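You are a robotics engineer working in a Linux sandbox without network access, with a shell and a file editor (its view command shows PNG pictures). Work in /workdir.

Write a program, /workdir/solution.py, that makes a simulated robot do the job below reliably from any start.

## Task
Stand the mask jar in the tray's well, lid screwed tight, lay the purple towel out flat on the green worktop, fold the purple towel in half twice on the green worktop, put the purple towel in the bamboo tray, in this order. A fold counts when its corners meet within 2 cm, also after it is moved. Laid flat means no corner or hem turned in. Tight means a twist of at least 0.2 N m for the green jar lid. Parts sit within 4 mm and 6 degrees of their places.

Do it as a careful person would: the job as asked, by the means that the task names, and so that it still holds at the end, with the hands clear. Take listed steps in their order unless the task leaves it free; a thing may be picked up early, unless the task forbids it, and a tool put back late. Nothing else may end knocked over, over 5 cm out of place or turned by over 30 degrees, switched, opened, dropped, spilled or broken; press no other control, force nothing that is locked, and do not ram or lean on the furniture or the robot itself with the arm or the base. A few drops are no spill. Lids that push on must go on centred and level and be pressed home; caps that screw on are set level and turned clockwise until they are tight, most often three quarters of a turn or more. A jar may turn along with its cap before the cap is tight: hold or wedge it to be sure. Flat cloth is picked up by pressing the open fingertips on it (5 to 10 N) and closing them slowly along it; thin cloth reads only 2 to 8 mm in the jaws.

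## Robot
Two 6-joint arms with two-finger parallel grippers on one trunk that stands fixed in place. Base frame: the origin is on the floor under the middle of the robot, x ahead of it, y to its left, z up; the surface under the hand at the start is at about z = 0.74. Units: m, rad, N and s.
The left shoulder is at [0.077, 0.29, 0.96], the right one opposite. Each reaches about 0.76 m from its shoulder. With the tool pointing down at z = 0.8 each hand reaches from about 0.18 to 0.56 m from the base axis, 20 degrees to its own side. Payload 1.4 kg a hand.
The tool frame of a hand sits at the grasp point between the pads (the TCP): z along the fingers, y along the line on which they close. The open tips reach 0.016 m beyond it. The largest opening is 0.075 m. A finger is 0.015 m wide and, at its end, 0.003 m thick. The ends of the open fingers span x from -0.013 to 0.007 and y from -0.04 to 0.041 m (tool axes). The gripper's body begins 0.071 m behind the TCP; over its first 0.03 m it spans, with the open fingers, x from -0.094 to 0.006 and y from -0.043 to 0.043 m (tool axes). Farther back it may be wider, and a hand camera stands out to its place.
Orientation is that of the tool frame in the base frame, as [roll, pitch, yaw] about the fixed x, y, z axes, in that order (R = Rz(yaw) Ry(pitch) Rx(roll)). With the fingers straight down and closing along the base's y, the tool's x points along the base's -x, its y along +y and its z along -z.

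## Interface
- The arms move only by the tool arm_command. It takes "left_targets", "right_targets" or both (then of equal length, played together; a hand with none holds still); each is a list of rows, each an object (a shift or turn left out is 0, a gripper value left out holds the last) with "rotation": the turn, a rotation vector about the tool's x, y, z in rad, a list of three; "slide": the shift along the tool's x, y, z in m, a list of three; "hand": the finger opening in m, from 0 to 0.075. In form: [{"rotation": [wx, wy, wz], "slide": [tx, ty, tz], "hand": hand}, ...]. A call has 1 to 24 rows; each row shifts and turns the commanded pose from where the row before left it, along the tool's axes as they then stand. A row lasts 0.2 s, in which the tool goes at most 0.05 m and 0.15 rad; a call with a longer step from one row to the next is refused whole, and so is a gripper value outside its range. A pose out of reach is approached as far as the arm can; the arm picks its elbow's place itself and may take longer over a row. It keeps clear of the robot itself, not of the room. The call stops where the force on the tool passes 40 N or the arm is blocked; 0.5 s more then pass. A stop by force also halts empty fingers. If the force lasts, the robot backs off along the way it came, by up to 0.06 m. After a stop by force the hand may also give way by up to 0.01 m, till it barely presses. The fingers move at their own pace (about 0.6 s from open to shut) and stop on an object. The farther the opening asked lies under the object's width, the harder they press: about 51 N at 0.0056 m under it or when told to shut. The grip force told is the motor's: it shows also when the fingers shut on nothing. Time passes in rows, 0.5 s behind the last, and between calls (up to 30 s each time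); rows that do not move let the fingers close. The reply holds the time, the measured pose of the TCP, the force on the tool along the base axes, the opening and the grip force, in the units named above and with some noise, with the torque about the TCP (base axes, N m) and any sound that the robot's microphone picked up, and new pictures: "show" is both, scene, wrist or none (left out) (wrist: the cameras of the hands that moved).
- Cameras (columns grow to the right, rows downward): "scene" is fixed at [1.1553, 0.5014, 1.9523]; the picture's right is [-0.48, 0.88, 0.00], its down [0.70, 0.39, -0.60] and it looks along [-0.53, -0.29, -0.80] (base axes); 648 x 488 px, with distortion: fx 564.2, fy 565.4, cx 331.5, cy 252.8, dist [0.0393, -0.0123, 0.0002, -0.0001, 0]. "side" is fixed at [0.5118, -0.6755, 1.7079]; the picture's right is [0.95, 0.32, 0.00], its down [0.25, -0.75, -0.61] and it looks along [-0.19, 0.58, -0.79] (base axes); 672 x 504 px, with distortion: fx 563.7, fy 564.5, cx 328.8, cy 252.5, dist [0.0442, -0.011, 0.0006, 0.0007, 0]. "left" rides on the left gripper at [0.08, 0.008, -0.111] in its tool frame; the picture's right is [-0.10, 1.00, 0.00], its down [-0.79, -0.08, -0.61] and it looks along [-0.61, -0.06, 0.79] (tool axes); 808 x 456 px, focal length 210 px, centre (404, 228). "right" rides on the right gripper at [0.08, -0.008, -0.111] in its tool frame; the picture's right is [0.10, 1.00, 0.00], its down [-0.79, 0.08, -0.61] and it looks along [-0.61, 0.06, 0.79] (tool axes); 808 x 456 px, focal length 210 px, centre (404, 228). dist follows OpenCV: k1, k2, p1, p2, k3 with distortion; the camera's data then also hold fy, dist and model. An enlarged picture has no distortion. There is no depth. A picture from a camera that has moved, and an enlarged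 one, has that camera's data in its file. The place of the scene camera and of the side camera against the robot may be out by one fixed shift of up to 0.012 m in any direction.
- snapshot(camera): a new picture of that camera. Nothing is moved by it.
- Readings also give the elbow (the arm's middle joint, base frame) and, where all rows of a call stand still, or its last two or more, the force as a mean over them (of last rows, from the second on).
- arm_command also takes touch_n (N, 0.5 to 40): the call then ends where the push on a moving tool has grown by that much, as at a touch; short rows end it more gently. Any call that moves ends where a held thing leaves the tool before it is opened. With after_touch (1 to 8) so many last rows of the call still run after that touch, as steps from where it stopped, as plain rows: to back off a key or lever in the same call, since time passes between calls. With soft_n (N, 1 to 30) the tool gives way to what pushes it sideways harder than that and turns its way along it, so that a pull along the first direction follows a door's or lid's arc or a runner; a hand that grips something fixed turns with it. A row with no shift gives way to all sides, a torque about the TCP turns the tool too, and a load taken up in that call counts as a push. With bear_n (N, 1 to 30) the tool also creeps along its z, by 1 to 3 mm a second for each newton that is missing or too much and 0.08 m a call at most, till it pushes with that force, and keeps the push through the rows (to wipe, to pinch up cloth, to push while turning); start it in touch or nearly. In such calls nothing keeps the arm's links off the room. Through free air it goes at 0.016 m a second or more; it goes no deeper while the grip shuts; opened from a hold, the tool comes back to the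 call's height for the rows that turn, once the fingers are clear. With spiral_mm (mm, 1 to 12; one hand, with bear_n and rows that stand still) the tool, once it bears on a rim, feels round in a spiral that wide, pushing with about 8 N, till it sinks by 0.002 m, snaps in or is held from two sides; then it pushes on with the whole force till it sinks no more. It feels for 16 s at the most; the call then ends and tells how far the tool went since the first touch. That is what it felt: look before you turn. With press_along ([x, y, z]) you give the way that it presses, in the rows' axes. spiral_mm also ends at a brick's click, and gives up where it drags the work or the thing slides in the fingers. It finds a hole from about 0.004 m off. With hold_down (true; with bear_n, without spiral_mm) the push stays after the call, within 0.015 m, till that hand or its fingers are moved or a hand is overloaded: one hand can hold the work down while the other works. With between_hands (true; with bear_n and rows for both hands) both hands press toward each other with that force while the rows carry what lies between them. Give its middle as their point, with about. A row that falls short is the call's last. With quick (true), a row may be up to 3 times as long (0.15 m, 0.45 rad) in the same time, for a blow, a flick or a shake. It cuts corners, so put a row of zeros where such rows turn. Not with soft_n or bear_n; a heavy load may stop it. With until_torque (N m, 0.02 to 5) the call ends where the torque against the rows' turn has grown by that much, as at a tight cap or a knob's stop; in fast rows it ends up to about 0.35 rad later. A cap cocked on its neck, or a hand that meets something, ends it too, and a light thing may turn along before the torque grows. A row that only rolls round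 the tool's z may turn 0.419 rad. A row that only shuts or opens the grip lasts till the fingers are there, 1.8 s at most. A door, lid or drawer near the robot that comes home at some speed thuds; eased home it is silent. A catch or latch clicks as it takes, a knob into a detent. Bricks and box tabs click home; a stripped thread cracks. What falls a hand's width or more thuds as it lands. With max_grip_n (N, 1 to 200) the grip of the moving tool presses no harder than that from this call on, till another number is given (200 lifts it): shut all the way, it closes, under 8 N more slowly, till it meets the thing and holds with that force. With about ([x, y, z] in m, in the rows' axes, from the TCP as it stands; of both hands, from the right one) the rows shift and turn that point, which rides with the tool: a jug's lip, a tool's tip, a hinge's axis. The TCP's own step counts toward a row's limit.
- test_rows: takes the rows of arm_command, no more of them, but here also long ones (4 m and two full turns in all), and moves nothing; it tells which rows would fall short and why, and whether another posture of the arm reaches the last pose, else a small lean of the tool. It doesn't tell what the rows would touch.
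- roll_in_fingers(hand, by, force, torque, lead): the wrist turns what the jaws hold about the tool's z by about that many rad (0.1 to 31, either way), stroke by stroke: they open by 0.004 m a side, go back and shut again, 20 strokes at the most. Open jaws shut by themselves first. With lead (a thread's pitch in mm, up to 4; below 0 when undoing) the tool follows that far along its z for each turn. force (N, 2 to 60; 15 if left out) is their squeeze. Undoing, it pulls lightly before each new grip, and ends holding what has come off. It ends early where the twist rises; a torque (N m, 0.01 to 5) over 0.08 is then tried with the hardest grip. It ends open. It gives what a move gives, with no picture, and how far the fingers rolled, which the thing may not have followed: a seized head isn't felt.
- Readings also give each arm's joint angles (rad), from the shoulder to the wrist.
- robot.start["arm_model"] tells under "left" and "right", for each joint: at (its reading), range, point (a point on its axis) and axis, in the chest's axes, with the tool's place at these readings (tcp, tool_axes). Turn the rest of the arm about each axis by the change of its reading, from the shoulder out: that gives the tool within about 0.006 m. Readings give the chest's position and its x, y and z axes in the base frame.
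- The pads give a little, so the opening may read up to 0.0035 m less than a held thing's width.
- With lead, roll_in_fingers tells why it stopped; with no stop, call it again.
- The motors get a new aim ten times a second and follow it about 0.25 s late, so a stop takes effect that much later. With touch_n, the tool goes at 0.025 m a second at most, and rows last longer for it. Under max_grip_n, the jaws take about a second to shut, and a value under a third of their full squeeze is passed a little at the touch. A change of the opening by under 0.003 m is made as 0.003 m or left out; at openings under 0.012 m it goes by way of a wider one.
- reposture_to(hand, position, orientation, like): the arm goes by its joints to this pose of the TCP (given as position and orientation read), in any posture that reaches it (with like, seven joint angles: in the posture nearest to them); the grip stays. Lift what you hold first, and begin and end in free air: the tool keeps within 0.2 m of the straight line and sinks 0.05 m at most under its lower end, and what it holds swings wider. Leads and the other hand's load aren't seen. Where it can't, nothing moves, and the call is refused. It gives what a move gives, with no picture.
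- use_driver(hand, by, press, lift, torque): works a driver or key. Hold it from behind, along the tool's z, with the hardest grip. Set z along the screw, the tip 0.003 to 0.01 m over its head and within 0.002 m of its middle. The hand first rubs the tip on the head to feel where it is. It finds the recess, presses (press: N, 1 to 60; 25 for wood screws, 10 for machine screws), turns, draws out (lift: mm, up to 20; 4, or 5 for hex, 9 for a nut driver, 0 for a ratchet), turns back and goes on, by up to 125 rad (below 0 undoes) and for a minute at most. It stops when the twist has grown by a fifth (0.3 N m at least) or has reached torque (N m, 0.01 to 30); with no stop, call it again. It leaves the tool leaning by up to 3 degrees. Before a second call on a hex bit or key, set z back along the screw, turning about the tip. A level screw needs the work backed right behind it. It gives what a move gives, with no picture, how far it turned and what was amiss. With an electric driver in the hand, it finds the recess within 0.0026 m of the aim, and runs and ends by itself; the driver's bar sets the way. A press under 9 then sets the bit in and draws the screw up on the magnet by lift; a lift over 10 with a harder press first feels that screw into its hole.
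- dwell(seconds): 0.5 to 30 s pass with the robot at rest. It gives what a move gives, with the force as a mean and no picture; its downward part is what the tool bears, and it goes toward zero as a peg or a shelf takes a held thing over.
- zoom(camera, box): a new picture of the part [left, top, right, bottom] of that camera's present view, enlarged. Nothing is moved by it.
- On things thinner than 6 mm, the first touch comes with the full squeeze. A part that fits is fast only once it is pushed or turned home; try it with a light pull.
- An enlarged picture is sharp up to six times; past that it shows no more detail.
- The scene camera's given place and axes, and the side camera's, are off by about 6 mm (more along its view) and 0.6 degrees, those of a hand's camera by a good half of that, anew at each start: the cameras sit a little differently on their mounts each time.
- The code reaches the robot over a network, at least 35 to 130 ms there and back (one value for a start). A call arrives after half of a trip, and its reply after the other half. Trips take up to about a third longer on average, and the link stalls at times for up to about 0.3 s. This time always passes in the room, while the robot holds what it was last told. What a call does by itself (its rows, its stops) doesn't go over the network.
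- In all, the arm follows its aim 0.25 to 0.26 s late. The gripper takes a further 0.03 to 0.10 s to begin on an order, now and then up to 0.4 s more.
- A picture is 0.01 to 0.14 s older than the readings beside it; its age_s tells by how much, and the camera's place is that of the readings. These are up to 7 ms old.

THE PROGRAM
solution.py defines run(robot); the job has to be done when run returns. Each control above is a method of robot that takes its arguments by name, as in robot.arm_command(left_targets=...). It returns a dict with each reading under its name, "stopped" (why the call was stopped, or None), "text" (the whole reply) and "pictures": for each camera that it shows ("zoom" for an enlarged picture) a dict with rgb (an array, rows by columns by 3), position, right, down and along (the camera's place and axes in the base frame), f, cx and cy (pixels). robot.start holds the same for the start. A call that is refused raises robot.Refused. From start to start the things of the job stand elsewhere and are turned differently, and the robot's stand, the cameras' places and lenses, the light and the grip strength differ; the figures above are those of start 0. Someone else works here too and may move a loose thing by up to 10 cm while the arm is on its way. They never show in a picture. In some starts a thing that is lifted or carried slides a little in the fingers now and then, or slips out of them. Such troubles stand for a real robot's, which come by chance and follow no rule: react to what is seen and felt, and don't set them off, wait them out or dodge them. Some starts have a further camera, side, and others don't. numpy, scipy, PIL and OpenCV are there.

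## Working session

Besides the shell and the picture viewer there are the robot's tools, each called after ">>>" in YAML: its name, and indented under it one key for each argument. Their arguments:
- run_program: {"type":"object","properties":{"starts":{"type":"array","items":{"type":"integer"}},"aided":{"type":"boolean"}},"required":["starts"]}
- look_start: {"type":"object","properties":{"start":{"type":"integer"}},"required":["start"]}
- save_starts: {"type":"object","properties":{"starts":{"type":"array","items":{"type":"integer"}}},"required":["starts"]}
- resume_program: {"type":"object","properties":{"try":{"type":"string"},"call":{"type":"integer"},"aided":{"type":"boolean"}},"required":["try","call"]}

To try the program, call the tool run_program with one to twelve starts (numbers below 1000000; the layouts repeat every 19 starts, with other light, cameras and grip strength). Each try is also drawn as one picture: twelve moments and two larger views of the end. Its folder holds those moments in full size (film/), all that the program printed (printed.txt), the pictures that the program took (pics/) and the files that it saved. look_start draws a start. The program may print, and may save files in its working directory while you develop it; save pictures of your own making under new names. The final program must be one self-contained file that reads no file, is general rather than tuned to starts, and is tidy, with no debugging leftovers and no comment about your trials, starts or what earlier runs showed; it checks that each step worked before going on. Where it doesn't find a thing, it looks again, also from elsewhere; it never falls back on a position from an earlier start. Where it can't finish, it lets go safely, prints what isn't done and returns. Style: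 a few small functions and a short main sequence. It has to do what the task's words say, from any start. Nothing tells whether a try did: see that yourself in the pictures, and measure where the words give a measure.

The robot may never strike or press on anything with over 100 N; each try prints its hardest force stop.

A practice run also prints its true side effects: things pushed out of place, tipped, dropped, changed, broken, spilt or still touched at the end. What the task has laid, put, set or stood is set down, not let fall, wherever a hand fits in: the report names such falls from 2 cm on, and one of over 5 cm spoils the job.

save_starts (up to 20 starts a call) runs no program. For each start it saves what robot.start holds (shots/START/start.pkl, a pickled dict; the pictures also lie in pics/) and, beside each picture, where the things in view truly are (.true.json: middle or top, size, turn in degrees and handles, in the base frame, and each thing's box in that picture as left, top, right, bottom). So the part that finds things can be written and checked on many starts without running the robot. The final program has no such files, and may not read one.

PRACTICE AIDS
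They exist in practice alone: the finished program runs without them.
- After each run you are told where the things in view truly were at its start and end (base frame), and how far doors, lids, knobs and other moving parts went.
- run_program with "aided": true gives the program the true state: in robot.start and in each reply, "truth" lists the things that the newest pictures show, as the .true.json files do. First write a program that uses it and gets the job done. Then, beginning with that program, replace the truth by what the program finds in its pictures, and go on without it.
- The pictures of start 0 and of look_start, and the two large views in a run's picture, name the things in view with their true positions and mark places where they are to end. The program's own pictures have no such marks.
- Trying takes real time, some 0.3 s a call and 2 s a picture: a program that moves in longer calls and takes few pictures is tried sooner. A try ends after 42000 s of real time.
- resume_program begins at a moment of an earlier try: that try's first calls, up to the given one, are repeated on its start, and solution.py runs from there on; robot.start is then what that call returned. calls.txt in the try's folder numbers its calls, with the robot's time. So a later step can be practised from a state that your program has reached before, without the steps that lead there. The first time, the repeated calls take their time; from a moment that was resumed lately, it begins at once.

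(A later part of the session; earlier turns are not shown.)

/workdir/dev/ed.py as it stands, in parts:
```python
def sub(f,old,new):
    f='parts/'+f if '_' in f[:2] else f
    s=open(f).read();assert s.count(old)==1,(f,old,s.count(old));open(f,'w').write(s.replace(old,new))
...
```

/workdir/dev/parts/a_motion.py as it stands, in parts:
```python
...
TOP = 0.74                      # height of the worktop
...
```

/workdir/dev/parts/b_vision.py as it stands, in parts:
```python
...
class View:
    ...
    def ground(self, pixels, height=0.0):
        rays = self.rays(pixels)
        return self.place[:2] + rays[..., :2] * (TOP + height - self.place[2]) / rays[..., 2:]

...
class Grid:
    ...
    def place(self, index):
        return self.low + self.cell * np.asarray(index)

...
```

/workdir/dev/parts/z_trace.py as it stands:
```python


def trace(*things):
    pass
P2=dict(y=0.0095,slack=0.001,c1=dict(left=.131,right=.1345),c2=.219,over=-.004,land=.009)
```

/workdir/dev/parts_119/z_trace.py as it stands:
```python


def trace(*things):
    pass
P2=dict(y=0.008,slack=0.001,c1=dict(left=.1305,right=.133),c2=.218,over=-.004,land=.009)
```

```bash
cd /workdir/dev; ls; python3 lint.py; wc -l a_motion.py b_vision.py c_things.py d_jar.py e_towel.py f_fold.py 2>/dev/null || ls parts*
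```

```text
L.sh
ba.py
build.py
cal1.py
cal2.py
cal3.py
ck.py
ck2.py
ck3.py
ck4.py
ck5.py
ck6.py
ck7.py
col.py
ds.pkl
ds.py
ds2.pkl
ds2.py
e2.py
e_.py
ed.py
exp1.py
exp10.py
exp11.py
exp12.py
exp13.py
exp14.py
exp15.py
exp16.py
exp17.py
exp18.py
exp19.py
exp2.py
exp20.py
exp21.py
exp22.py
exp23.py
exp24.py
exp25.py
exp26.py
exp27.py
exp28.py
exp3.py
exp30.py
exp31.py
exp32.py
exp33.py
exp34.py
exp35.py
exp36.py
exp37.py
exp38.py
exp39.py
exp4.py
exp40.py
exp41.py
exp42.py
exp43.py
exp44.py
exp45.py
exp46.py
exp47.py
exp48.py
exp49.py
exp5.py
exp50.py
exp51.py
exp52.py
exp53.py
exp54.py
exp55.py
exp56.py
exp57.py
exp58.py
exp59.py
exp6.py
exp60.py
exp61.py
exp62.py
exp63.py
exp64.py
exp65.py
exp66.py
exp67.py
exp68.py
exp69.py
exp7.py
exp70.py
exp71.py
exp72.py
exp73.py
exp74.py
exp75.py
exp76.py
exp77.py
exp78.py
exp79.py
exp8.py
exp9.py
f1.py
fit1.py
fit2.py
fit3.py
free_ba.py
fs.sh
ft.py
ft1.py
ft2.py
ft3.py
ft4.py
harness.py
hs.py
js.sh
kin.py
lay.py
lay2.py
lib.py
lint.py
mc.py
mm.py
mo.py
mr.py
mv.py
mz.py
ov.py
pairs.pkl
parts
parts_090
parts_093
parts_097
parts_102
parts_114
parts_119
pf.py
q.py
r2.py
r3.py
r4.py
reach.py
sd.sh
sq.py
t_.py
tcal.py
tik.py
tips.pkl
tips.py
ts.sh
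util.py
v1.py
v10.py
v11.py
v12.py
v13.py
v14.py
v15.py
v16.py
v17.py
v18.py
v19.py
v2.py
v20.py
v21.py
v22.py
v23.py
v24.py
v25.py
v26.py
v27.py
v28.py
v3.py
v30.py
v31.py
v32.py
v33.py
v34.py
v35.py
v4.py
v5.py
v6.py
v7.py
v8.py
v9.py
unused globals ['least_squares', 'run']
unused attrs set()
send UNDEFINED {'refusal'}
unused ground
calibrate long 61
check_hold unused {'score'}
persist UNDEFINED {'mishap'}
1824 lines; >130: 18 max 146 functions 192
0 total
parts:
a_motion.py
b_vision.py
c_things.py
d_jar.py
e_towel.py
f_fold.py
z_trace.py

parts_090:
a_motion.py
b_vision.py
c_things.py
d_jar.py
e_towel.py
f_fold.py
z_trace.py

parts_093:
a_motion.py
b_vision.py
c_things.py
d_jar.py
e_towel.py
f_fold.py
z_trace.py

parts_097:
a_motion.py
b_vision.py
c_things.py
d_jar.py
e_towel.py
f_fold.py
z_trace.py

parts_102:
a_motion.py
b_vision.py
c_things.py
d_jar.py
e_towel.py
f_fold.py
z_trace.py

parts_114:
a_motion.py
b_vision.py
c_things.py
d_jar.py
e_towel.py
f_fold.py
z_trace.py

parts_119:
a_motion.py
b_vision.py
c_things.py
d_jar.py
e_towel.py
f_fold.py
z_trace.py
```

```bash
cd /workdir; sed -n 1,420p solution.py
```

```text
"""Close the mask jar and stand it in the tray's well; spread the towel, fold it twice and lay it in the tray."""
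from contextlib import suppress
from functools import cached_property
from itertools import combinations

import cv2
import numpy as np
from scipy import ndimage
from scipy.optimize import least_squares
from scipy.spatial.transform import Rotation

TOP = 0.74                      # height of the worktop
BAR = 0.15                      # how far forward the robot's own frame reaches
TIP = 0.016                     # how far the fingertips reach beyond the TCP
OPEN = 0.075
JOINTS = [0, 1, 3, 4, 5, 6]     # the readings that belong to real joints
STRAIGHTEST = 0.55              # the least elbow reading that is used
UP = np.array([0.0, 0.0, 1.0])
CORNERS = np.array([[-1, -1], [1, -1], [1, 1], [-1, 1]])        # near right, far right, far left, near left
CAMERA = np.array([0.08, 0.0, -0.111])      # in the tool's axes, like the corners of the gripper's body, camera and wrist
HAND = np.array([[x, side * y, z] for side in (-1, 1) for x, y, z in (
    (-0.096, 0.05, -0.07), (-0.096, 0.05, -0.11), (0.1, 0.03, -0.098), (0.1, 0.03, -0.13), (-0.08, 0.03, -0.24))])


class Failed(Exception):
    """A step could not be done."""


class Missing(Failed):
    """A thing was not found."""


# ---------------------------------------------------------------- geometry

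def turn(vector):
    return cv2.Rodrigues(np.asarray(vector, float))[0]


def turn_between(first, second):
    return Rotation.from_matrix(second @ first.T).as_rotvec()


def facing(yaw=0.0, pitch=0.0, roll=0.0):
    """Fingers down, the camera looking toward yaw; pitch swings the fingertips that way."""
    return turn([0, 0, yaw]) @ turn([0, -pitch, 0]) @ turn([roll, 0, 0]) @ np.diag([-1.0, 1.0, -1.0])


def at(point, height):
    """The place that lies by height over the worktop at a point of it."""
    return np.array([point[0], point[1], TOP + height])


def norm(vector):
    return np.linalg.norm(vector, axis=-1)


def unit(vector):
    return vector / np.maximum(norm(vector), 1e-9)[..., None]


def heading(vector):
    return np.arctan2(vector[1], vector[0])


def toward(angle):
    return np.array([np.cos(angle), np.sin(angle)])


def wrap(angle):
    return (angle + np.pi) % (2 * np.pi) - np.pi


def shifted(pose, shift):
    return pose[0] + shift, pose[1]


def backed_off(pose, by):
    return shifted(pose, -by * pose[1][:, 2])


def raised(pose, height):
    return shifted(pose, max(0, TOP + height - pose[0][2]) * UP)


def in_front(pose):
    """The pose, moved out to where the hand can turn clear of the robot's frame."""
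    return shifted(pose, [max(0, BAR + 0.12 - pose[0][0]), 0, 0])


def square_up(matrix):
    u, _, v = np.linalg.svd(matrix)
    return u @ v


# ---------------------------------------------------------------- arms

class Arm:
    """One arm's kinematics, with the errors of its readings: joint zeros, base place and tilt, camera mount."""

    def __init__(self, side, start):
        model = start["arm_model"][side]
        chest = np.array(start["chest position"])
        self.side, self.sign = side, 1 if side == "left" else -1
        self.zero = np.array(model["at"])[JOINTS]
        self.limits = np.array(model["range"])[JOINTS]
        self.points = np.array(model["point"])[JOINTS] + chest
        self.axes = unit(np.array(model["axis"])[JOINTS])
        self.tool = np.array(model["tcp"]) + chest, square_up(np.array(model["tool_axes"]).T)
        self.errors = np.zeros(17)
        self.read(start)
        self.aim, self.lost, self.load = self.measured, False, None

    def read(self, reply):
        self.reply = reply
        self.joints = np.array(reply[self.side + "_joint angles"])[JOINTS]
        self.measured = (np.array(reply[self.side + "_position"]),
                         Rotation.from_euler("xyz", reply[self.side + "_orientation"]).as_matrix())
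        self.gap = reply[self.side + "_finger_gap"]

    def chain(self, joints):
        axes, shift, points, ways = np.eye(3), np.zeros(3), [], []
        for point, axis, angle in zip(self.points, self.axes, joints - self.zero):
            points.append(axes @ point + shift)
            ways.append(axes @ axis)
            step = turn(axis * angle)
            shift, axes = shift + axes @ (point - step @ point), axes @ step
        return axes @ self.tool[0] + shift, axes @ self.tool[1], np.array(points), np.array(ways)

    def corrected(self, joints, place, axes, errors, mount=False):
        """Where a frame that rides on the hand truly is, given where it was read."""
        read, true = self.chain(joints), self.chain(joints + errors[:6])
        place, axes = read[1].T @ (place - read[0]), read[1].T @ axes
        if mount:
            place, axes = place + errors[11:14], turn(errors[14:17]) @ axes
        tilt = turn([*errors[9:11], 0])
        place = true[0] + true[1] @ place - self.points[0]
        return self.points[0] + errors[6:9] + tilt @ place, tilt @ true[1] @ axes

    @property
    def pose(self):
        return self.corrected(self.joints, *self.measured, self.errors)

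    def solve(self, place, axes):
        """The joint readings at which the tool truly has this pose, or None where it is out of reach."""
        tilt = turn([*self.errors[9:11], 0])
        place, axes = self.points[0] + tilt.T @ (place - self.points[0] - self.errors[6:9]), tilt.T @ axes
        wrist = place - 0.044 * axes[:, 0] - 0.186 * axes[:, 2] - self.points[0]
        swing = heading(wrist)
        x, y, z = (turn([0, 0, -swing]) @ axes).T
        joints = np.array([-self.sign * swing, 0.5, 1.5, 1.0 - np.arctan2(z[0], -z[2]),
                           np.pi / 2 - self.sign * np.arcsin(z[1]), self.sign * np.arctan2(-x[1], y[1])])
        for _ in range(30):
            now, now_axes, points, ways = self.chain(joints)
            miss = np.r_[place - now, turn_between(now_axes, axes)]
            if norm(miss) < 1e-5:
                joints = joints - self.errors[:6]
                inside = (joints > self.limits[:, 0] + 0.04) & (joints < self.limits[:, 1] - 0.04)
                return joints if inside.all() and joints[2] > STRAIGHTEST else None
            slope = np.c_[np.cross(ways, now - points), ways].T
            step = np.linalg.solve(slope.T @ slope + 1e-6 * np.eye(6), slope.T @ miss)
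            joints = joints + step * min(1.0, 0.4 / abs(step).max())
        return None

    def reaches(self, *poses):
        return all(self.solve(*pose) is not None for pose in poses)

    def lean(self, place, axes):
        """The axes with the fingertips swung outward or inward no more than it takes to reach the place."""
        out = unit((place - self.points[0]) * [1, 1, 0])
        for angle in np.r_[0:1.7:0.04, -0.04:-0.8:-0.04]:
            if self.reaches((place + 0.012 * angle * out, swung := turn(angle * np.cross(out, UP)) @ axes), (place, swung)):
                return swung
        raise Failed(f"the {self.side} hand can't reach {np.round(place, 2)}")

    def command(self, pose):
        """What the arm has to be told for the tool to take a true pose."""
        return self.chain(self.solve(pose[0], self.lean(*pose)))[:2]

    @property
    def aimed(self):
        return self.corrected(self.joints, *self.aim, self.errors)

    def give(self, place, force):
        """How far below a surface the soft arm has to be aimed to press on it with this force."""
        return force * max(0.22, norm(place[:2] - self.points[1, :2])) ** 2 / 60


def blend(first, second, share):
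    return first[0] + share * (second[0] - first[0]), turn(share * turn_between(first[1], second[1])) @ first[1]


def fill_in(paths, step, swing):
    """The arms' paths with poses put between, so that they keep pace and go by no more than step and swing at a time."""
    poses = {arm: [path[0]] for arm, path in paths.items()}
    for goals in zip(*paths.values()):
        legs = {arm: (poses[arm][-1], goal) for arm, goal in zip(paths, goals)}
        count = max(max(norm(goal[0] - last[0]) / step, norm(turn_between(last[1], goal[1])) / swing) for last, goal in legs.values())
        count = int(np.ceil(count - 0.01))
        for arm, leg in legs.items():
            poses[arm] += [blend(*leg, (i + 1) / count) for i in range(count)]
    return poses


def rows_through(poses):
    return [{"slide": ((goal[0] - place) @ axes).tolist(), "rotation": (turn_between(axes, goal[1]) @ axes).tolist()}
            for (place, axes), goal in zip(poses, poses[1:])]


class Body:
    """The robot, moved in true poses, and what it knows of the job."""

    def __init__(self, robot):
        self.robot, self.reply = robot, robot.start
        self.left, self.right = self.arms = Arm("left", robot.start), Arm("right", robot.start)
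        self.worktop, self.tray, self.views = None, None, []
        self.troubled = False       # whether the last step went wrong
        self.searching = False      # whether it missed a thing, so that the next look is taken from elsewhere too
        self.tight = False          # whether the lid has been screwed tight
        self.tried = []             # for each time the towel was laid out: how much of it lay open, and the edge taken
        self.folds = 0              # how many folds the towel has now
        self.foldings = 0           # how often its folding was begun
        self.squarings = 0          # how often it was pushed against the tray's wall
        self.closed = np.pi         # the way that the folded towel's closed long side looks

    def other(self, arm):
        return self.right if arm is self.left else self.left

    def take(self, reply):
        self.reply = reply
        for arm in self.arms:
            arm.read(reply)
        return reply

    def send(self, rows, **options):
        """Plays rows for one or both arms; gives why they were cut short, or None."""
        for first in range(0, max(map(len, rows.values())), 24):
            targets = {arm.side + "_targets": part[first:first + 24] for arm, part in rows.items()}
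            try:
                reply = self.take(self.robot.arm_command(**targets, **options))
                stopped = reply["stopped"] or "approached as far as" in reply["text"]
            except self.robot.Refused as refusal:
                stopped = str(refusal)
            if stopped:
                for arm in self.arms:
                    arm.aim, arm.lost = arm.measured, True
                return stopped
        return None

    def move(self, paths, step=0.035, hand=None, rest=1, **options):
        """Takes the arms through their poses together. hand: an opening, or those at the start and the end."""
        paths = fill_in({arm: [arm.aimed, *path] for arm, path in paths.items()}, step, step / 0.27)
        paths = fill_in({arm: [arm.aim, *map(arm.command, path[1:])] for arm, path in paths.items()}, 0.049, 0.147)
        rows = {arm: rows_through(path) for arm, path in paths.items()}
        for arm, part in rows.items():
            arm.aim = paths[arm][-1]
            if hand is not None:
                for row, opening in zip(part, np.linspace(*np.broadcast_to(hand, 2), len(part) + 1)[1:]):
                    row["hand"] = float(opening)
        return self.send({arm: part + [{}] * rest for arm, part in rows.items()}, **options)

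    def go(self, arm, *poses, **options):
        return self.move({arm: poses}, **options)

    def grip(self, arms, opening, force=200):
        return self.send({arm: [{"hand": opening}] for arm in arms}, max_grip_n=force)

    def settle(self, arm, *poses):
        """Goes through the poses, each time making up for how far the soft arm stayed off the one before."""
        for place, axes in poses:
            aimed, now = arm.aimed, arm.pose
            if self.go(arm, (place + aimed[0] - now[0], aimed[1] @ now[1].T @ axes), step=0.02, rest=2):
                raise Failed(f"the {arm.side} hand met something")

    def travel(self, goals, height=0.14, **options):
        """Takes the hands up to a height, across, and down to their goals."""
        for arm in goals:
            if arm.lost:
                self.renew_aim(arm)
        ways = {arm: [raised(arm.aimed, 0.07), in_front(raised(arm.aimed, height)), in_front(raised(goal, height)),
                      raised(goal, 0.07), goal] for arm, goal in goals.items()}
        if self.move(ways, **options):
            raise Failed("a hand was stopped on its way")

    def renew_aim(self, arm):
        """After a stop the commanded pose isn't known exactly: this takes the hand into free air and sets it anew."""
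        for aside in [0, 0, 0], [0, 0.06 * arm.sign, 0], [0.05, 0, 0]:
            if not self.go(arm, start := shifted(arm.aimed, aside), in_front(raised(start, 0.09))):
                break
        angles = Rotation.from_matrix(arm.aim[1]).as_euler("xyz")
        try:
            self.take(self.robot.reposture_to(hand=arm.side, position=arm.aim[0].tolist(), orientation=angles.tolist(),
                                              like=self.reply[arm.side + "_joint angles"]))
            arm.lost = False
        except self.robot.Refused:
            arm.aim = arm.measured

    def fits(self, arm, *poses):
        """Whether the arm reaches the poses with its hand clear of the furniture, the tray and the robot itself."""
        corners = np.concatenate([place + HAND @ axes.T - TOP * UP for place, axes in poses])
        x, y, height = corners.T
        beyond = np.maximum(y - self.worktop.left, self.worktop.right - y)
        needed = np.select([x > self.worktop.far - 0.01, beyond > 0.12, beyond > 0, norm(corners[:, :2] - self.tray.well) < 0.065,
                            self.tray.outside(corners[:, :2]) < 0.02], [np.inf, 0.2, 0.09, 0.07, 0.038], 0.012)
        if (height < needed).any() or not arm.reaches(*poses):
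            return False
        if x.min() > BAR + 0.03 and min(norm(pose[0] - self.other(arm).pose[0]) for pose in poses) > 0.25:
            return True
        try:
            rows = rows_through([arm.aim, *map(arm.command, [in_front(poses[0]), *poses])])
        except Failed:
            return False
        return "short" not in self.robot.test_rows(**{arm.side + "_targets": rows})["text"]


# ---------------------------------------------------------------- pictures

HAND_OUTLINE = np.array([[-0.34, -0.21], [0.36, -0.21], [0.93, 0.36], [0.7, 0.9], [0.5, 1.2], [-0.5, 1.2],
                         [-0.75, 0.8], [-0.96, 0.34]])       # where a hand's camera sees its own gripper
GREY = np.array([-0.21, -0.14])                              # the tint of white, grey and black things


def chroma(rgb, blur=0.8):
    """Log ratios of green to red and to blue: they hardly change with shade."""
    logs = np.log(cv2.GaussianBlur(rgb.astype(np.float32), (0, 0), blur) + 8)
    return logs[..., 1:2] - logs[..., 0::2]


class View:
    """A picture of a hand's camera, with that camera's true pose."""

    def __init__(self, picture, arm):
        self.rgb, self.arm, self.joints = picture["rgb"], arm, arm.joints
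        self.focal, self.centre = picture["f"], np.array([picture["cx"], picture["cy"]]) - 0.5
        self.given = (np.array(picture["position"], float),
                      square_up(np.c_[picture["right"], picture["down"], picture["along"]]))
        self.place, self.axes = self.posed(arm.errors)

    def posed(self, errors):
        return self.arm.corrected(self.joints, *self.given, errors, mount=True)

    @cached_property
    def tint(self):
        """Chroma against the worktop's."""
        return chroma(self.rgb) - self.arm.colour

    def pixels(self, points):
        seen = (np.asarray(points, float) - self.place) @ self.axes
        return self.centre + self.focal * seen[..., :2] / np.maximum(seen[..., 2:], 1e-3)

    def rays(self, pixels):
        flat = (np.asarray(pixels, float) - self.centre) / self.focal
        return np.concatenate([flat, np.ones_like(flat[..., :1])], -1) @ self.axes.T

    def ground(self, pixels, height=0.0):
        rays = self.rays(pixels)
        return self.place[:2] + rays[..., :2] * (TOP + height - self.place[2]) / rays[..., 2:]

    def beside_hand(self):
        mask = np.ones(self.rgb.shape[:2], np.uint8)
        cv2.fillPoly(mask, [np.round(self.centre + self.focal * HAND_OUTLINE).astype(np.int32)], 0)
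        return mask

    def beside_frame(self):
        """Where the robot's own frame doesn't hide the worktop."""
        rays = self.rays(np.moveaxis(np.indices(self.rgb.shape[:2])[::-1], 0, -1))
        drop = max(self.place[2] - TOP - 0.05, 0)
        return (self.place[0] - BAR - 0.005) * -rays[..., 2] + drop * rays[..., 0] > 0

    @cached_property
    def clear(self):
        """Where the picture shows something other than the black parts of the robot."""
        dark = cv2.GaussianBlur(self.rgb, (0, 0), 1).max(2) < 95
        dark &= norm(self.tint - GREY) < 0.25
        dark = cv2.morphologyEx(dark.astype(np.uint8), cv2.MORPH_OPEN, np.ones((3, 3)))
        return cv2.dilate(dark, np.ones((5, 5))) == 0


def sample(image, pixels, outside=0.0):
    return ndimage.map_coordinates(image.astype(np.float32), [pixels[..., 1], pixels[..., 0]], order=1, cval=outside)


class Grid:
    """A map of the worktop's plane as an array: rows along x, columns along y."""

    def __init__(self, low=(0.05, -0.65), high=(1.0, 0.7), cell=0.002):
        self.low, self.cell = np.array(low), cell
        self.shape = tuple(np.ceil((np.array(high) - low) / cell).astype(int))
        self.points = self.place(np.moveaxis(np.indices(self.shape), 0, -1))

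    def place(self, index):
        return self.low + self.cell * np.asarray(index)

    def index(self, place):
        return (np.asarray(place)[..., :2] - self.low) / self.cell

    def read(self, image, places):
        return sample(image, self.index(places)[..., ::-1])

    def warp(self, view, image, height=0.0):
        pixels = view.pixels(np.dstack([self.points, np.full(self.shape, TOP + height)])).astype(np.float32)
        return cv2.remap(image.astype(np.float32), pixels, None, cv2.INTER_LINEAR)

    def share(self, views, test, height=0.0):
        """For each cell, the share of the views that see it in which it passes the test, and their number."""
        passed, seen = np.zeros(self.shape), np.zeros(self.shape)
        for view in views:
            passed += self.warp(view, test(view) & view.clear, height)
            seen += self.warp(view, view.clear, height)
        return passed / np.maximum(seen, 0.5), seen


def worktop_colour(views):
    """The commonest chroma of what lies in front of the robot."""
    points = Grid((0.3, -0.15), (0.7, 0.38), 0.01).points.reshape(-1, 2)
    colours = []
    for view in views:
        pixels = view.pixels(np.c_[points, np.full(len(points), TOP)])
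        pixels = pixels[(sample(view.beside_hand(), pixels) > 0.9) & (sample(view.rgb[..., 1], pixels) > 70)]
        colours.append(chroma(view.rgb)[tuple(pixels.astype(int).T[::-1])])
    colours = np.concatenate(colours)
```

```bash
cd /workdir; sed -n 420,900p solution.py
```

```text
    colours = np.concatenate(colours)
    return np.median(colours[norm(colours - np.median(colours, axis=0)) < 0.08], axis=0)


def is_worktop(view):
    return norm(view.tint) < 0.09


def largest(mask, counted=True):
    """The connected part of a mask that has most of the counted cells."""
    labels, count = ndimage.label(mask)
    return labels == 1 + np.argmax(np.bincount(labels[mask & counted], minlength=2)[1:]) if count else mask


def box_round(points):
    """The corners of the smallest rectangle that holds the points."""
    return cv2.boxPoints(cv2.minAreaRect(np.float32(points * 1000))) / 1000 if len(points) else np.zeros((4, 2))


def steepest(image, points, normals, reach, width=2.0):
    """Along each normal, where the image rises most: that pixel, the rise, and the values before and after it."""
    steps = np.arange(-reach - width, reach + width + 0.01, 0.5)
    values = sample(image, points[:, None] + normals[:, None] * steps[:, None], np.nan)
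    span = int(4 * width)
    rise = np.nan_to_num(values[:, span:] - values[:, :-span], nan=-1e3)
    best, rows = rise.argmax(1), np.arange(len(points))
    near = np.clip(best[:, None] + np.arange(-4, 5), 0, rise.shape[1] - 1)
    weight = np.maximum(rise[rows[:, None], near] - 0.6 * rise[rows, best, None], 1e-9)
    offset = -reach + 0.5 * (weight * near).sum(1) / weight.sum(1)
    inside = (best > 0) & (best < rise.shape[1] - 1) & (rise.min(1) > -1e3)
    return points + normals * offset[:, None], np.where(inside, rise[rows, best], 0.0)


def pixel_normals(view, points, along, across):
    """The pixels of points on a line, and unit normals to it in the picture on the side of across."""
    pixels = view.pixels(points)
    normals = unit(view.pixels(points + 1e-3 * along) - pixels)[:, ::-1] * [1, -1]
    side = np.sign(((view.pixels(points + 1e-3 * across) - pixels) * normals).sum(1))
    return pixels, normals * side[:, None]


# ---------------------------------------------------------------- calibration

SURVEY = [((0.28, 0.28, 0.98), (0.0, 0.0, 0.0)), ((0.38, 0.15, 0.96), (-0.4, 0.0, 0.0)),
          ((0.46, 0.24, 0.92), (-0.9, 0.0, 0.0)), ((0.47, 0.32, 0.97), (-0.1, 0.2, 0.0)),
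          ((0.38, 0.33, 0.95), (0.7, 0.0, 0.0)), ((0.36, 0.22, 0.93), (0.3, 0.35, 0.2)),
          ((0.30, 0.16, 0.93), (-0.1, 0.0, -0.25)), ((0.36, 0.25, 1.0), (-0.3, 0.0, 0.0))]
REST = (0.28, 0.41, 0.99), (-0.25, 0.0, 0.0)
FINGERTIPS = np.array([[0.0042, -0.0395, 0.016], [0.0045, 0.0391, 0.016]])   # as the camera sees the open fingers' ends
ERROR_SIZES = np.r_[[0.007] * 3, [0.05] * 3, [0.015] * 3, [0.01] * 2, [0.005] * 3, [0.005] * 3]
PLAY = np.r_[[0.0015] * 3, [0.0004] * 3]


class Worktop:
    """The worktop's rectangle: its turn, and how far its near, far, right and left edges lie from the origin."""

    def __init__(self, numbers):
        self.numbers = np.array(numbers, float)
        self.near, self.far, self.right, self.left = numbers[1:]
        self.axes = turn([0, 0, numbers[0]])

    def edge(self, which, shares):
        """Points along one edge, its direction, and the way inward."""
        across, along = (0, 1) if which < 2 else (1, 0)
        low, high = self.numbers[1 + 2 * along:3 + 2 * along]
        points = (self.numbers[1 + which] * self.axes[:, across] + TOP * UP
                  + np.outer(low + shares * (high - low), self.axes[:, along]))
        return points, self.axes[:, along], self.axes[:, across] * (-1) ** which

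    def room(self, places):
        """How far places lie inside the edges."""
        local = np.asarray(places)[..., :2] @ self.axes[:2, :2]
        return np.minimum(local - [self.near, self.right], [self.far, self.left] - local).min(-1)


def rough_worktop(views):
    grid = Grid(cell=0.004)
    green = grid.share(views, is_worktop)[0] > 0.4
    green = largest(ndimage.binary_opening(green, iterations=2))
    if green.sum() * grid.cell ** 2 < 0.2:
        raise Missing("the green worktop was not found")
    places = grid.points[green]
    angle = (np.radians(cv2.minAreaRect(places.astype(np.float32))[2]) + np.pi / 4) % (np.pi / 2) - np.pi / 4
    local = places @ turn([0, 0, angle])[:2, :2]
    return Worktop(np.r_[angle, np.percentile(local, [0.1, 99.9], axis=0).T.ravel()])


def worktop_edges(views, worktop, reach):
    """Rows of view, edge and the ray in the camera's axes, for the points at which the views show an edge."""
    found = []
    for number, view in enumerate(views):
        green = cv2.GaussianBlur(view.rgb.astype(np.float32) @ np.float32([-0.6, 1, -0.4]), (0, 0), 0.7)
        clear, plain = view.beside_hand() & view.beside_frame(), is_worktop(view)
        for which in range(4):
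            points, along, inward = worktop.edge(which, np.linspace(0.03, 0.97, 50))
            pixels, normals = pixel_normals(view, points, along, inward)
            pixels, rise = steepest(green, pixels, normals, reach)
            good = (rise > 8) & (sample(plain, pixels + 6 * normals) > 0.9) & (sample(clear, pixels - 3 * normals) > 0.9)
            rays = view.rays(pixels[good]) @ view.axes
            found.append(np.c_[np.tile([number, which], (len(rays), 1)), rays])
    return np.concatenate(found)


def shared_features(views):
    """Rows of two views and the rays, in their cameras' axes, to a feature that both show."""
    sift, matcher = cv2.SIFT_create(700, contrastThreshold=0.015, enable_precise_upscale=True), cv2.BFMatcher()
    marks, rays, found = [], [], []
    for view in views:
        mask = view.beside_hand() & view.clear
        keys, mark = sift.detectAndCompute(cv2.cvtColor(view.rgb, cv2.COLOR_RGB2GRAY), mask)
        marks.append(mark)
        rays.append(view.rays(np.reshape([key.pt for key in keys], (-1, 2))) @ view.axes)
    for i in range(len(views)):
        for j in range(i):
            if min(len(rays[i]), len(rays[j])) > 10:
                pairs = sorted((a.distance / (b.distance + 1e-6), a.queryIdx, a.trainIdx)
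                               for a, b in matcher.knnMatch(marks[i], marks[j], k=2))
                found += [np.r_[i, j, rays[i][a], rays[j][b]] for ratio, a, b in pairs[:80] if ratio < 0.72]
    return np.array(found)


def seen_fingertips(views):
    """The rays, in the camera's axes, to the ends of the open fingers, which stay put while all else moves."""
    image = np.median([view.rgb[185:245, 320:490].max(2) for view in views], axis=0).astype(np.float32)
    image = cv2.resize(image, None, fx=4, fy=4, interpolation=cv2.INTER_CUBIC)
    dark = image < (np.percentile(image, 3) + np.median(image)) / 2
    tips = []
    for first in (0, 340):
        rows, columns = np.nonzero(largest(dark[:, first:first + 340]))
        end = rows < rows.min() + 8
        tips.append([320 + (first + columns[end].mean() - 1.5) / 4, 185 + (rows.min() - 2) / 4])
    return (np.array(tips) - views[0].centre) / views[0].focal


def calibrate(arms, views):
    """Fits the arms' errors, so that all views agree on their features and on a level, square worktop."""
    pairs = shared_features(views)
    first, second = pairs[:, :2].astype(int).T
    owner = [arms.index(view.arm) for view in views]
    tips = [seen_fingertips([view for view in views if view.arm is arm]) for arm in arms]
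    sizes = np.r_[ERROR_SIZES, ERROR_SIZES, np.ones(5), np.tile(PLAY, len(views))]
    focal, edges = views[0].focal, np.zeros((0, 5))

    def cameras(x):
        poses = [view.posed(x[17 * k:17 * k + 17]) for view, k in zip(views, owner)]
        return np.array([pose[0] for pose in poses]), np.array([pose[1] for pose in poses])

    def tip_misses(x):
        misses = []
        for k, arm in enumerate(arms):
            view, errors = views[owner.index(k)], x[17 * k:17 * k + 17]
            tool, camera = arm.corrected(view.joints, *arm.chain(view.joints)[:2], errors), view.posed(errors)
            seen = (tool[0] + FINGERTIPS @ tool[1].T - camera[0]) @ camera[1]
            misses.append((seen[:, :2] / seen[:, 2:] - tips[k]).ravel() * focal)
        return np.concatenate(misses)

    def misses(x, places, axes):
        play = x[39:].reshape(-1, 6)
        places, axes = places + play[:, 3:], Rotation.from_rotvec(play[:, :3]).as_matrix() @ axes
        a, b = np.einsum("nij,nj->ni", axes[first], pairs[:, 2:5]), np.einsum("nij,nj->ni", axes[second], pairs[:, 5:])
        base = places[first] - places[second]
        across_a, across_b = np.cross(base, a), np.cross(base, b)
        features = (across_a * b).sum(1) / np.hypot(norm(across_a), norm(across_b) + 1e-9)
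        number, which = edges[:, :2].astype(int).T
        lines = [Worktop(x[34:39]).edge(k, np.zeros(1)) for k in range(4)]
        point, along = np.array([line[0][0] for line in lines]), np.array([line[1] for line in lines])
        plane = np.einsum("nji,nj->ni", axes[number], np.cross(point[which] - places[number], along[which]))
        return focal * np.r_[features, (plane * edges[:, 2:]).sum(1) / norm(plane[:, :2])]

    def adjust(x, scales):
        for scale in scales:
            posed, nudges = cameras(x), 1e-6 * np.eye(len(x))
            now, tip = misses(x, *posed), tip_misses(x)
            slope = np.stack([misses(x + d, *(cameras(x + d) if k < 34 else posed)) - now
                              for k, d in enumerate(nudges)], 1) / 1e-6
            tip_slope = np.stack([tip_misses(x + d) - tip if k < 34 else 0 * tip for k, d in enumerate(nudges)], 1) / 1e-6
            weight = 0.5 * scale ** 2 / (scale ** 2 + now ** 2) ** 2
            tip_weight = 4 / (1 + (tip / 10) ** 2)
            prior = np.where(sizes < 1, sizes ** -2, 0)
            x = x - np.linalg.solve((slope.T * weight) @ slope + (tip_slope.T * tip_weight) @ tip_slope + np.diag(prior + 10),
                                    slope.T @ (weight * now) + tip_slope.T @ (tip_weight * tip) + prior * x)
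        for k, arm in enumerate(arms):
            arm.errors = x[17 * k:17 * k + 17]
        for view, play in zip(views, x[39:].reshape(-1, 6)):
            place, axes = view.posed(view.arm.errors)
            view.place, view.axes = place + play[3:], turn(play[:3]) @ axes
        return x, now

    x, _ = adjust(np.zeros(len(sizes)), (25, 15, 8, 4, 2, 1, 1))
    x[34:39] = rough_worktop(views).numbers
    for reach, scales in ((14, (6, 3, 2)), (5, (1.5, 1, 0.7, 0.7))):
        edges = worktop_edges(views, Worktop(x[34:39]), reach)
        x, left = adjust(x, scales)
    if (abs(left[:len(pairs)]) < 1).sum() < 200 or (abs(left[len(pairs):]) < 1).sum() < 150:
        raise Failed("the hands' cameras could not be calibrated")
    return Worktop(x[34:39])


def station(arm, numbers):
    """The pose that is given for the left hand, mirrored for the right one."""
    (x, y, z), (yaw, pitch, roll) = numbers
    return np.array([x, arm.sign * y, z]), facing(arm.sign * yaw, pitch, arm.sign * roll)


def rest(body, arms=None):
    """Takes the hands out of the way, the higher one first."""
    for arm in sorted(arms or body.arms, key=lambda arm: -arm.pose[0][2]):
        body.travel({arm: station(arm, REST)})


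def scan(body, stations):
    """Looks round with both hands, which end at rest; keeps the views."""
    body.views = []
    for one in stations:
        body.travel({arm: station(arm, one) for arm in body.arms}, rest=2, hand=OPEN, show="wrist")
        body.views += [View(body.reply["pictures"][arm.side], arm) for arm in body.arms]
    return body.views


def survey(body):
    """The first look round, by which the hands are calibrated."""
    views = scan(body, SURVEY + [REST])
    for arm in body.arms:
        arm.colour = worktop_colour([view for view in views if view.arm is arm])
    body.worktop = calibrate(body.arms, views)
    body.tray = Tray(body)
    return views


def look_round(body):
    """Looks anew where everything is; a tray that is covered is taken to be where it last showed."""
    scan(body, (SURVEY[2:] if body.searching else [SURVEY[1], SURVEY[3]]) + [REST])
    body.searching = False
    with suppress(Failed):
        body.tray = Tray(body)


def look(body, arm, points=None):
    """A new view of a hand's camera; with points, enlarged to the part that holds them."""
    if points is None:
        return View(body.robot.snapshot(camera=arm.side)["pictures"][arm.side], arm)
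    whole = look(body, arm)
    pixels, size = whole.pixels(points), np.array(whole.rgb.shape[1::-1])
    half = np.clip((np.ptp(pixels, axis=0) / size).max(), 1 / 6, 1) * size / 2
    middle = np.clip((pixels.min(0) + pixels.max(0)) / 2, half, size - half)
    box = [int(round(edge)) for edge in (*(middle - half), *(middle + half))]
    return View(body.robot.zoom(camera=arm.side, box=box)["pictures"]["zoom"], arm)


# ---------------------------------------------------------------- finding the jar, its lid and the tray

def is_lid(view):
    return (view.tint[..., 0] > 0.14) & (view.tint[..., 1] > 0.03)


def is_lid_side(view):
    """The lid's green also under the coloured light that things beside it throw back."""
    return (view.tint[..., 0] > -0.1) & (view.tint.sum(-1) > 0.15)


def is_jar(view):
    return (abs(view.tint - [-0.2, -0.07]) < [0.13, 0.19]).all(-1)


def is_cream(view):
    return norm(view.tint - [-0.11, 0.06]) < 0.07


def is_tray(view):
    return (view.tint[..., 0] < -0.17) & (view.tint[..., 1] > 0.05)


def is_towel(view):
    return (view.tint[..., 0] < -0.22) & (view.tint[..., 1] < -0.34)


class Round:
    """A round thing: the height at which it is held, and its circular edges as radius, height and the colour inside.
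    It may be tipped about its middle, and lie by lift above the worktop."""

    def __init__(self, name, level, circles, hollow=False, tipped=(0, 0, 0), lift=0.0):
        self.name, self.level, self.hollow, self.tests = name, level + lift, hollow, [circle[2] for circle in circles]
        angles, axes = np.linspace(0, 2 * np.pi, 48, endpoint=False), turn(tipped)
        self.circle = np.repeat(np.arange(len(circles)), len(angles))
        radius, height = np.array([circle[:2] for circle in circles])[self.circle].T[..., None]
        self.outward = np.tile(np.c_[np.cos(angles), np.sin(angles), 0 * angles], (len(circles), 1)) @ axes.T
        self.height, self.axis, half = height.max() + lift, axes[:, 2], height.max() / 2
        self.points = radius * self.outward + (height - half) * self.axis + (half + lift) * UP
        self.faces = (1.0 * (height == height.max()) - (height == height.min())) * self.axis

    def shown(self, eye):
        """How well each point shows as an edge to an eye, which is given in the thing's own axes."""
        rays = unit(eye - self.points)
        side = (rays * self.outward).sum(1) * np.where((rays * self.faces).sum(1) > 0, -1, 1)
        return np.clip(4 * side, self.hollow, 1)


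JAR_EDGES = [(0.0271, 0.052, is_lid), (0.0275, 0.039, is_lid_side), (0.0265, 0.001, is_jar)]
LID = Round("the lid", 0.009, [(0.0271, 0.0128, is_lid), (0.0275, 0.0, is_lid_side)])
SHUT_JAR = Round("the closed jar", 0.043, JAR_EDGES)
RAISED_JAR = Round("the jar", 0.01, JAR_EDGES[:2] + [(0.0265, 0.001, lambda view: view.clear)])
OPEN_JAR = Round("the jar", 0.022, [(0.0238, 0.048, is_jar), (0.0205, 0.048, lambda view: is_jar(view) | is_cream(view)),
                                    (0.027, 0.036, is_jar), (0.0265, 0.001, is_jar)], True)
WELL = Round("the well", 0.02, [(*edge, is_tray) for edge in ((0.0333, 0.0225), (0.0302, 0.0225), (0.028, 0.0195), (0.028, 0.005))], True)


def spot(body, test, height, least, views=None):
    """Where the views, or the last look round, show a disc of a colour at a height, with at least this share of it; else None."""
    grid = Grid(cell=0.003)
    share = ndimage.gaussian_filter(grid.share(views or body.views, test, height)[0], 1)
    share = ndimage.white_tophat(share, round(0.08 / grid.cell))
    score = ndimage.gaussian_filter(share, 0.012 / grid.cell) * (body.worktop.room(grid.points) > 0.01)
    return grid.points.reshape(-1, 2)[score.argmax()] if score.max() > least else None


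def spot_lid(body):
    return spot(body, is_lid, 0.008, 0.2)


def spot_open_jar(body):
    return spot(body, is_cream, 0.043, 0.3)


def match(view, thing, poses, ways, reach, hidden, doubt=0.0):
    """Shifts each pose of a thing along two ways till its circles lie on edges of the view; gives the best, and how well.
    doubt is what it costs to lie away from the first pose."""
    colours, expected = np.array([test(view) for test in thing.tests]), poses[0]
    scale, corner = view.focal / norm(poses[0][0] - view.place), np.array(view.rgb.shape[1::-1]) - 1
    for step, count in ((0.001, round(reach / 0.001)), (0.00025, 5)):
        logs = np.log(cv2.GaussianBlur(view.rgb.astype(np.float32), (0, 0), 0.7 + 0.5 * step * scale) + 20)
        logs[hidden] = np.nan
        steps = step * np.arange(-count, count + 1)
        shifts, found = np.stack(np.meshgrid(steps, steps), -1).reshape(-1, 2) @ ways, []
        for place, axes in poses:
            deep, *sides = (view.pixels(place + shifts[:, None] + (thing.points + side * thing.outward) @ axes.T)
                            for side in (-0.0015, -step - 0.0003, step + 0.0003))
            inner, outer = (cv2.remap(logs, np.float32(side), None, cv2.INTER_LINEAR, borderValue=(np.nan,) * 3) for side in sides)
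            column, row = np.moveaxis(np.clip(deep + 0.5, 0, corner).astype(int), -1, 0)
            scores = np.nan_to_num(np.sqrt(norm(inner - outer)) * colours[thing.circle, row, column] - 0.22)
            scores = (scores * thing.shown((view.place - place) @ axes)).mean(1)
            scores -= doubt * (norm(place + shifts - expected[0]) + 0.02 * norm(turn_between(expected[1], axes)))
            found.append(((place + shifts[scores.argmax()], axes), scores.max()))
        poses = [pose for pose, _ in found]
    return max(found, key=lambda one: one[1])


def outline(view, thing, pose):
    """The part of the view that a thing covers."""
    corners = cv2.convexHull(np.int32(view.pixels(pose[0] + (thing.points + 0.001 * thing.outward) @ pose[1].T)))
    return cv2.fillConvexPoly(np.zeros(view.rgb.shape[:2], np.uint8), corners, 1) > 0


def surroundings(point, top, bottom=0.0):
    return np.array([at(point, height) + [x, y, 0] for x in (-0.045, 0.045) for y in (-0.045, 0.045) for height in (bottom, top)])


def measure(view, thing, point, height=0.0, hidden=False, reach=0.017):
    """Just where an upright thing is that is expected near a point."""
    hidden = hidden | ~view.clear
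    pose, score = match(view, thing, [(at(point, height), np.eye(3))], np.eye(3)[:2], reach, hidden)
    shown = outline(view, thing, pose) & ~hidden
    share = (np.any([test(view) for test in thing.tests], axis=0) & shown).sum() / (shown.sum() + 1)
    if share + 2.5 * score < 0.72:
        raise Failed(f"{thing.name} isn't where it was seen")
    return pose[0][:2]


class Tray:
    """Where the last look round showed the tray: along runs from its big compartment to its well, left across that."""

    def __init__(self, body):
        grid, views = Grid(), [view for view in body.views if view.arm is body.right]
        wood, cloth = (grid.share(views, test, 0.026)[0] for test in (is_tray, is_towel))
        mask = (wood + cloth > 0.8) & (body.worktop.room(grid.points) > -0.005)
        mask = largest(ndimage.binary_opening(ndimage.binary_closing(mask, iterations=3), iterations=3), wood > 0.8) & (wood > 0.8)
        corners = box_round(grid.points[ndimage.binary_opening(mask)])
        across, along = sorted((corners[1] - corners[0], corners[2] - corners[1]), key=norm)
        if abs(norm(along) - 0.344) > 0.04 or abs(norm(across) - 0.19) > 0.025:
            raise Missing("the tray was not found")
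        self.along = unit(along) * np.sign(along[0])
        self.angle, self.left = heading(self.along), toward(heading(self.along) + np.pi / 2)
        end = corners.mean(0) + self.along * norm(along) / 2
        self.well, self.middle, self.hollow = (end - by * self.along for by in (0.04, 0.172, 0.208))

    def outside(self, places):
        """How far places lie outside the tray."""
        return (abs((places - self.middle) @ np.c_[self.along, self.left]) - [0.172, 0.095]).max(-1)


def clearance(body, places, others=(), tray=True):
    """How far places lie from the towel, the round things at the other points and the tray."""
    grid = Grid(cell=0.004)
    towel = ndimage.binary_opening(grid.share(body.views, is_towel, 0.01)[0] > 0.5, iterations=2)
    room = grid.read(ndimage.distance_transform_edt(~towel) * grid.cell, places)
    if tray:
        room = np.clip(body.tray.outside(places), 0, room)
    return np.min([room] + [norm(places - point) - 0.028 for point in others], axis=0)


# ---------------------------------------------------------------- the jar

PAD = np.array([-0.002, 0.0, 0.01])          # the middle of the fingertips' pads, in the tool's axes
LID_SET = 0.042                              # height of the lid's lower edge as it lies on the neck
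WELL_FLOOR = 0.005
MEETING = np.array([0.35, 0.24]), 0.17       # where, and how high, both hands hold the jar
SIDE_START = at([0.3, -0.05], 0.22), facing(1.15, 0.8)
SWINGS = np.array(sorted(np.arange(-1.65, 1.66, 0.15), key=abs))
PITCHES = np.arange(-0.72, 0.85, 0.12)
TIGHT = 0.4                                  # the twist at which the lid is left


class Hold:
    """How a thing sits in a hand: its foot in the tool's axes, and the hand's pitch with the thing upright.
    others are the places of the round things that it has to keep clear of."""

    def __init__(self, thing, pitch, others=()):
        self.thing, self.pitch, self.others = thing, pitch, others
        self.foot = PAD - thing.level * facing(0, pitch)[2]

    def tool(self, point, height, yaw):
        """The tool's pose at which the thing stands upright with its foot at this height."""
        axes = facing(yaw, self.pitch)
        return at(point, height) - axes @ self.foot, axes

    def pose(self, tool, tilt=0.0):
        """The thing's pose, if it has swung between the pads by tilt."""
        swing = turn([0, tilt, 0])
        return tool[0] + tool[1] @ (PAD + swing @ (self.foot - PAD)), tool[1] @ swing @ facing(0, self.pitch).T

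    def note(self, tool, pose):
        up = pose[1][:, 2] @ tool[1]
        self.foot, self.pitch = (pose[0] - tool[0]) @ tool[1] * [1, 0, 1], np.arctan2(-up[0], -up[2])


def holds_round(arm):
    return 0.048 < arm.gap < 0.058


def outward(arm, point):
    return heading(point - arm.points[0, :2])


def yaws(body, arm, hold, point, height, spare=0.0):
    """The yaws at which the hand can set its thing down at a point, or by spare beyond it; the most outward first."""
    point = point + spare * toward(outward(arm, point))
    for yaw in outward(arm, point) + SWINGS:
        if body.fits(arm, hold.tool(point, height + 0.04, yaw), hold.tool(point, height, yaw)):
            yield yaw


def can_set(*how):
    return next(yaws(*how), None) is not None


def choose(choices, what):
    for choice in choices:
        return choice
    raise Failed(f"no way was found to {what}")


def can_take(body, arm, hold, point, yaw):
    """Whether the hand can come down on a thing at a point, or a little off it, and see it as it does."""
    poses = [hold.tool(point + spare * toward(outward(arm, point)), 0, yaw) for spare in (-0.008, 0.012)]
    in_sight = poses[0][0][0] + poses[0][1][0] @ (CAMERA - 0.03 * UP) > BAR
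    return in_sight and all(body.fits(arm, shifted(backed_off(pose, 0.05), 0.04 * UP), pose) for pose in poses)


def holds(body, arm, thing, point, goal, others):
    """The holds and yaws that serve at the point and at the goal: first the upright ones with room for the fingers."""
    angles = outward(arm, point) + SWINGS
    across = 0.042 * toward(angles + np.pi / 2).T
    room = np.minimum(*clearance(body, np.array([point + across, point - across]), others))
    costs = 60 * np.maximum(0, 0.016 - room) + 0.05 * abs(SWINGS)
    pitches = [pitch for pitch in PITCHES if abs(pitch - 0.2) < 0.7 and can_set(body, arm, Hold(thing, pitch), *goal, 0.015)]
    for _, pitch, yaw in sorted((abs(pitch) + cost, pitch, yaw) for pitch in pitches for cost, yaw in zip(costs, angles)):
        if can_take(body, arm, hold := Hold(thing, pitch, others), point, yaw):
            yield hold, yaw


def check_hold(body, arm, hold, view=None):
    """Looks how the thing sits in the fingers now."""
```

```bash
cd /workdir/dev; grep -n "\.ground(" -r parts harness.py exp79.py; grep -n "least_squares" -r parts harness.py exp79.py; grep -n "score" parts/d_jar.py
```

```text
parts/a_motion.py:9:from scipy.optimize import least_squares
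91:    pose, score = match(view, hold.thing, [hold.pose(tool, tilt) for tilt in tilts], tool[1].T[::2], 0.008, ~view.clear, doubt=7)
92:    trace("hold", view, hold.thing, pose, score, hold.pitch, hold.foot)
335:    best = np.argmax([score - thing.level for thing, (_, score) in zip(things, fits)])
```

```bash
cd /workdir/dev; cat > e_.py <<'EOF'
from ed import *
sub("a_motion","from scipy.optimize import least_squares\n","")
sub("b_vision",'''    def ground(self, pixels, height=0.0):
        rays = self.rays(pixels)
        return self.place[:2] + rays[..., :2] * (TOP + height - self.place[2]) / rays[..., 2:]

''','')
EOF
cat ed.py; sed -n 85,100p parts/d_jar.py; grep -n '"hold"' -A8 parts/z_trace.py | head -30; grep -n "ground" -r parts harness.py exp79.py | head
```

```text
def sub(f,old,new):
    f='parts/'+f if '_' in f[:2] else f
    s=open(f).read();assert s.count(old)==1,(f,old,s.count(old));open(f,'w').write(s.replace(old,new))
def between(f,a,b,new):
    f='parts/'+f if '_' in f[:2] else f
    s=open(f).read();i=s.index(a);j=s.index(b,i) if b else len(s);open(f,'w').write(s[:i]+new+s[j:])
    if not holds_round(arm):
        raise Failed(f"{hold.thing.name} isn't in the hand")
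    tool = arm.pose
    place, axes = hold.pose(tool)
    view = view or look(body, arm, place + 1.5 * hold.thing.points @ axes.T)
    tilts = np.r_[0:0.1:0.025, -0.025:-0.1:-0.025, 0.1:0.5:0.05, -0.1:-0.5:-0.05]
    pose, score = match(view, hold.thing, [hold.pose(tool, tilt) for tilt in tilts], tool[1].T[::2], 0.008, ~view.clear, doubt=7)
    trace("hold", view, hold.thing, pose, score, hold.pitch, hold.foot)
    hold.note(tool, pose)
    trace("held", hold.pitch, hold.foot)
    return pose


def close_on(body, arm, hold, point, yaw):
    """Finds a thing from just above it, and shuts the fingers on it."""
    thing = hold.thing
parts/b_vision.py:42:    def ground(self, pixels, height=0.0):
```

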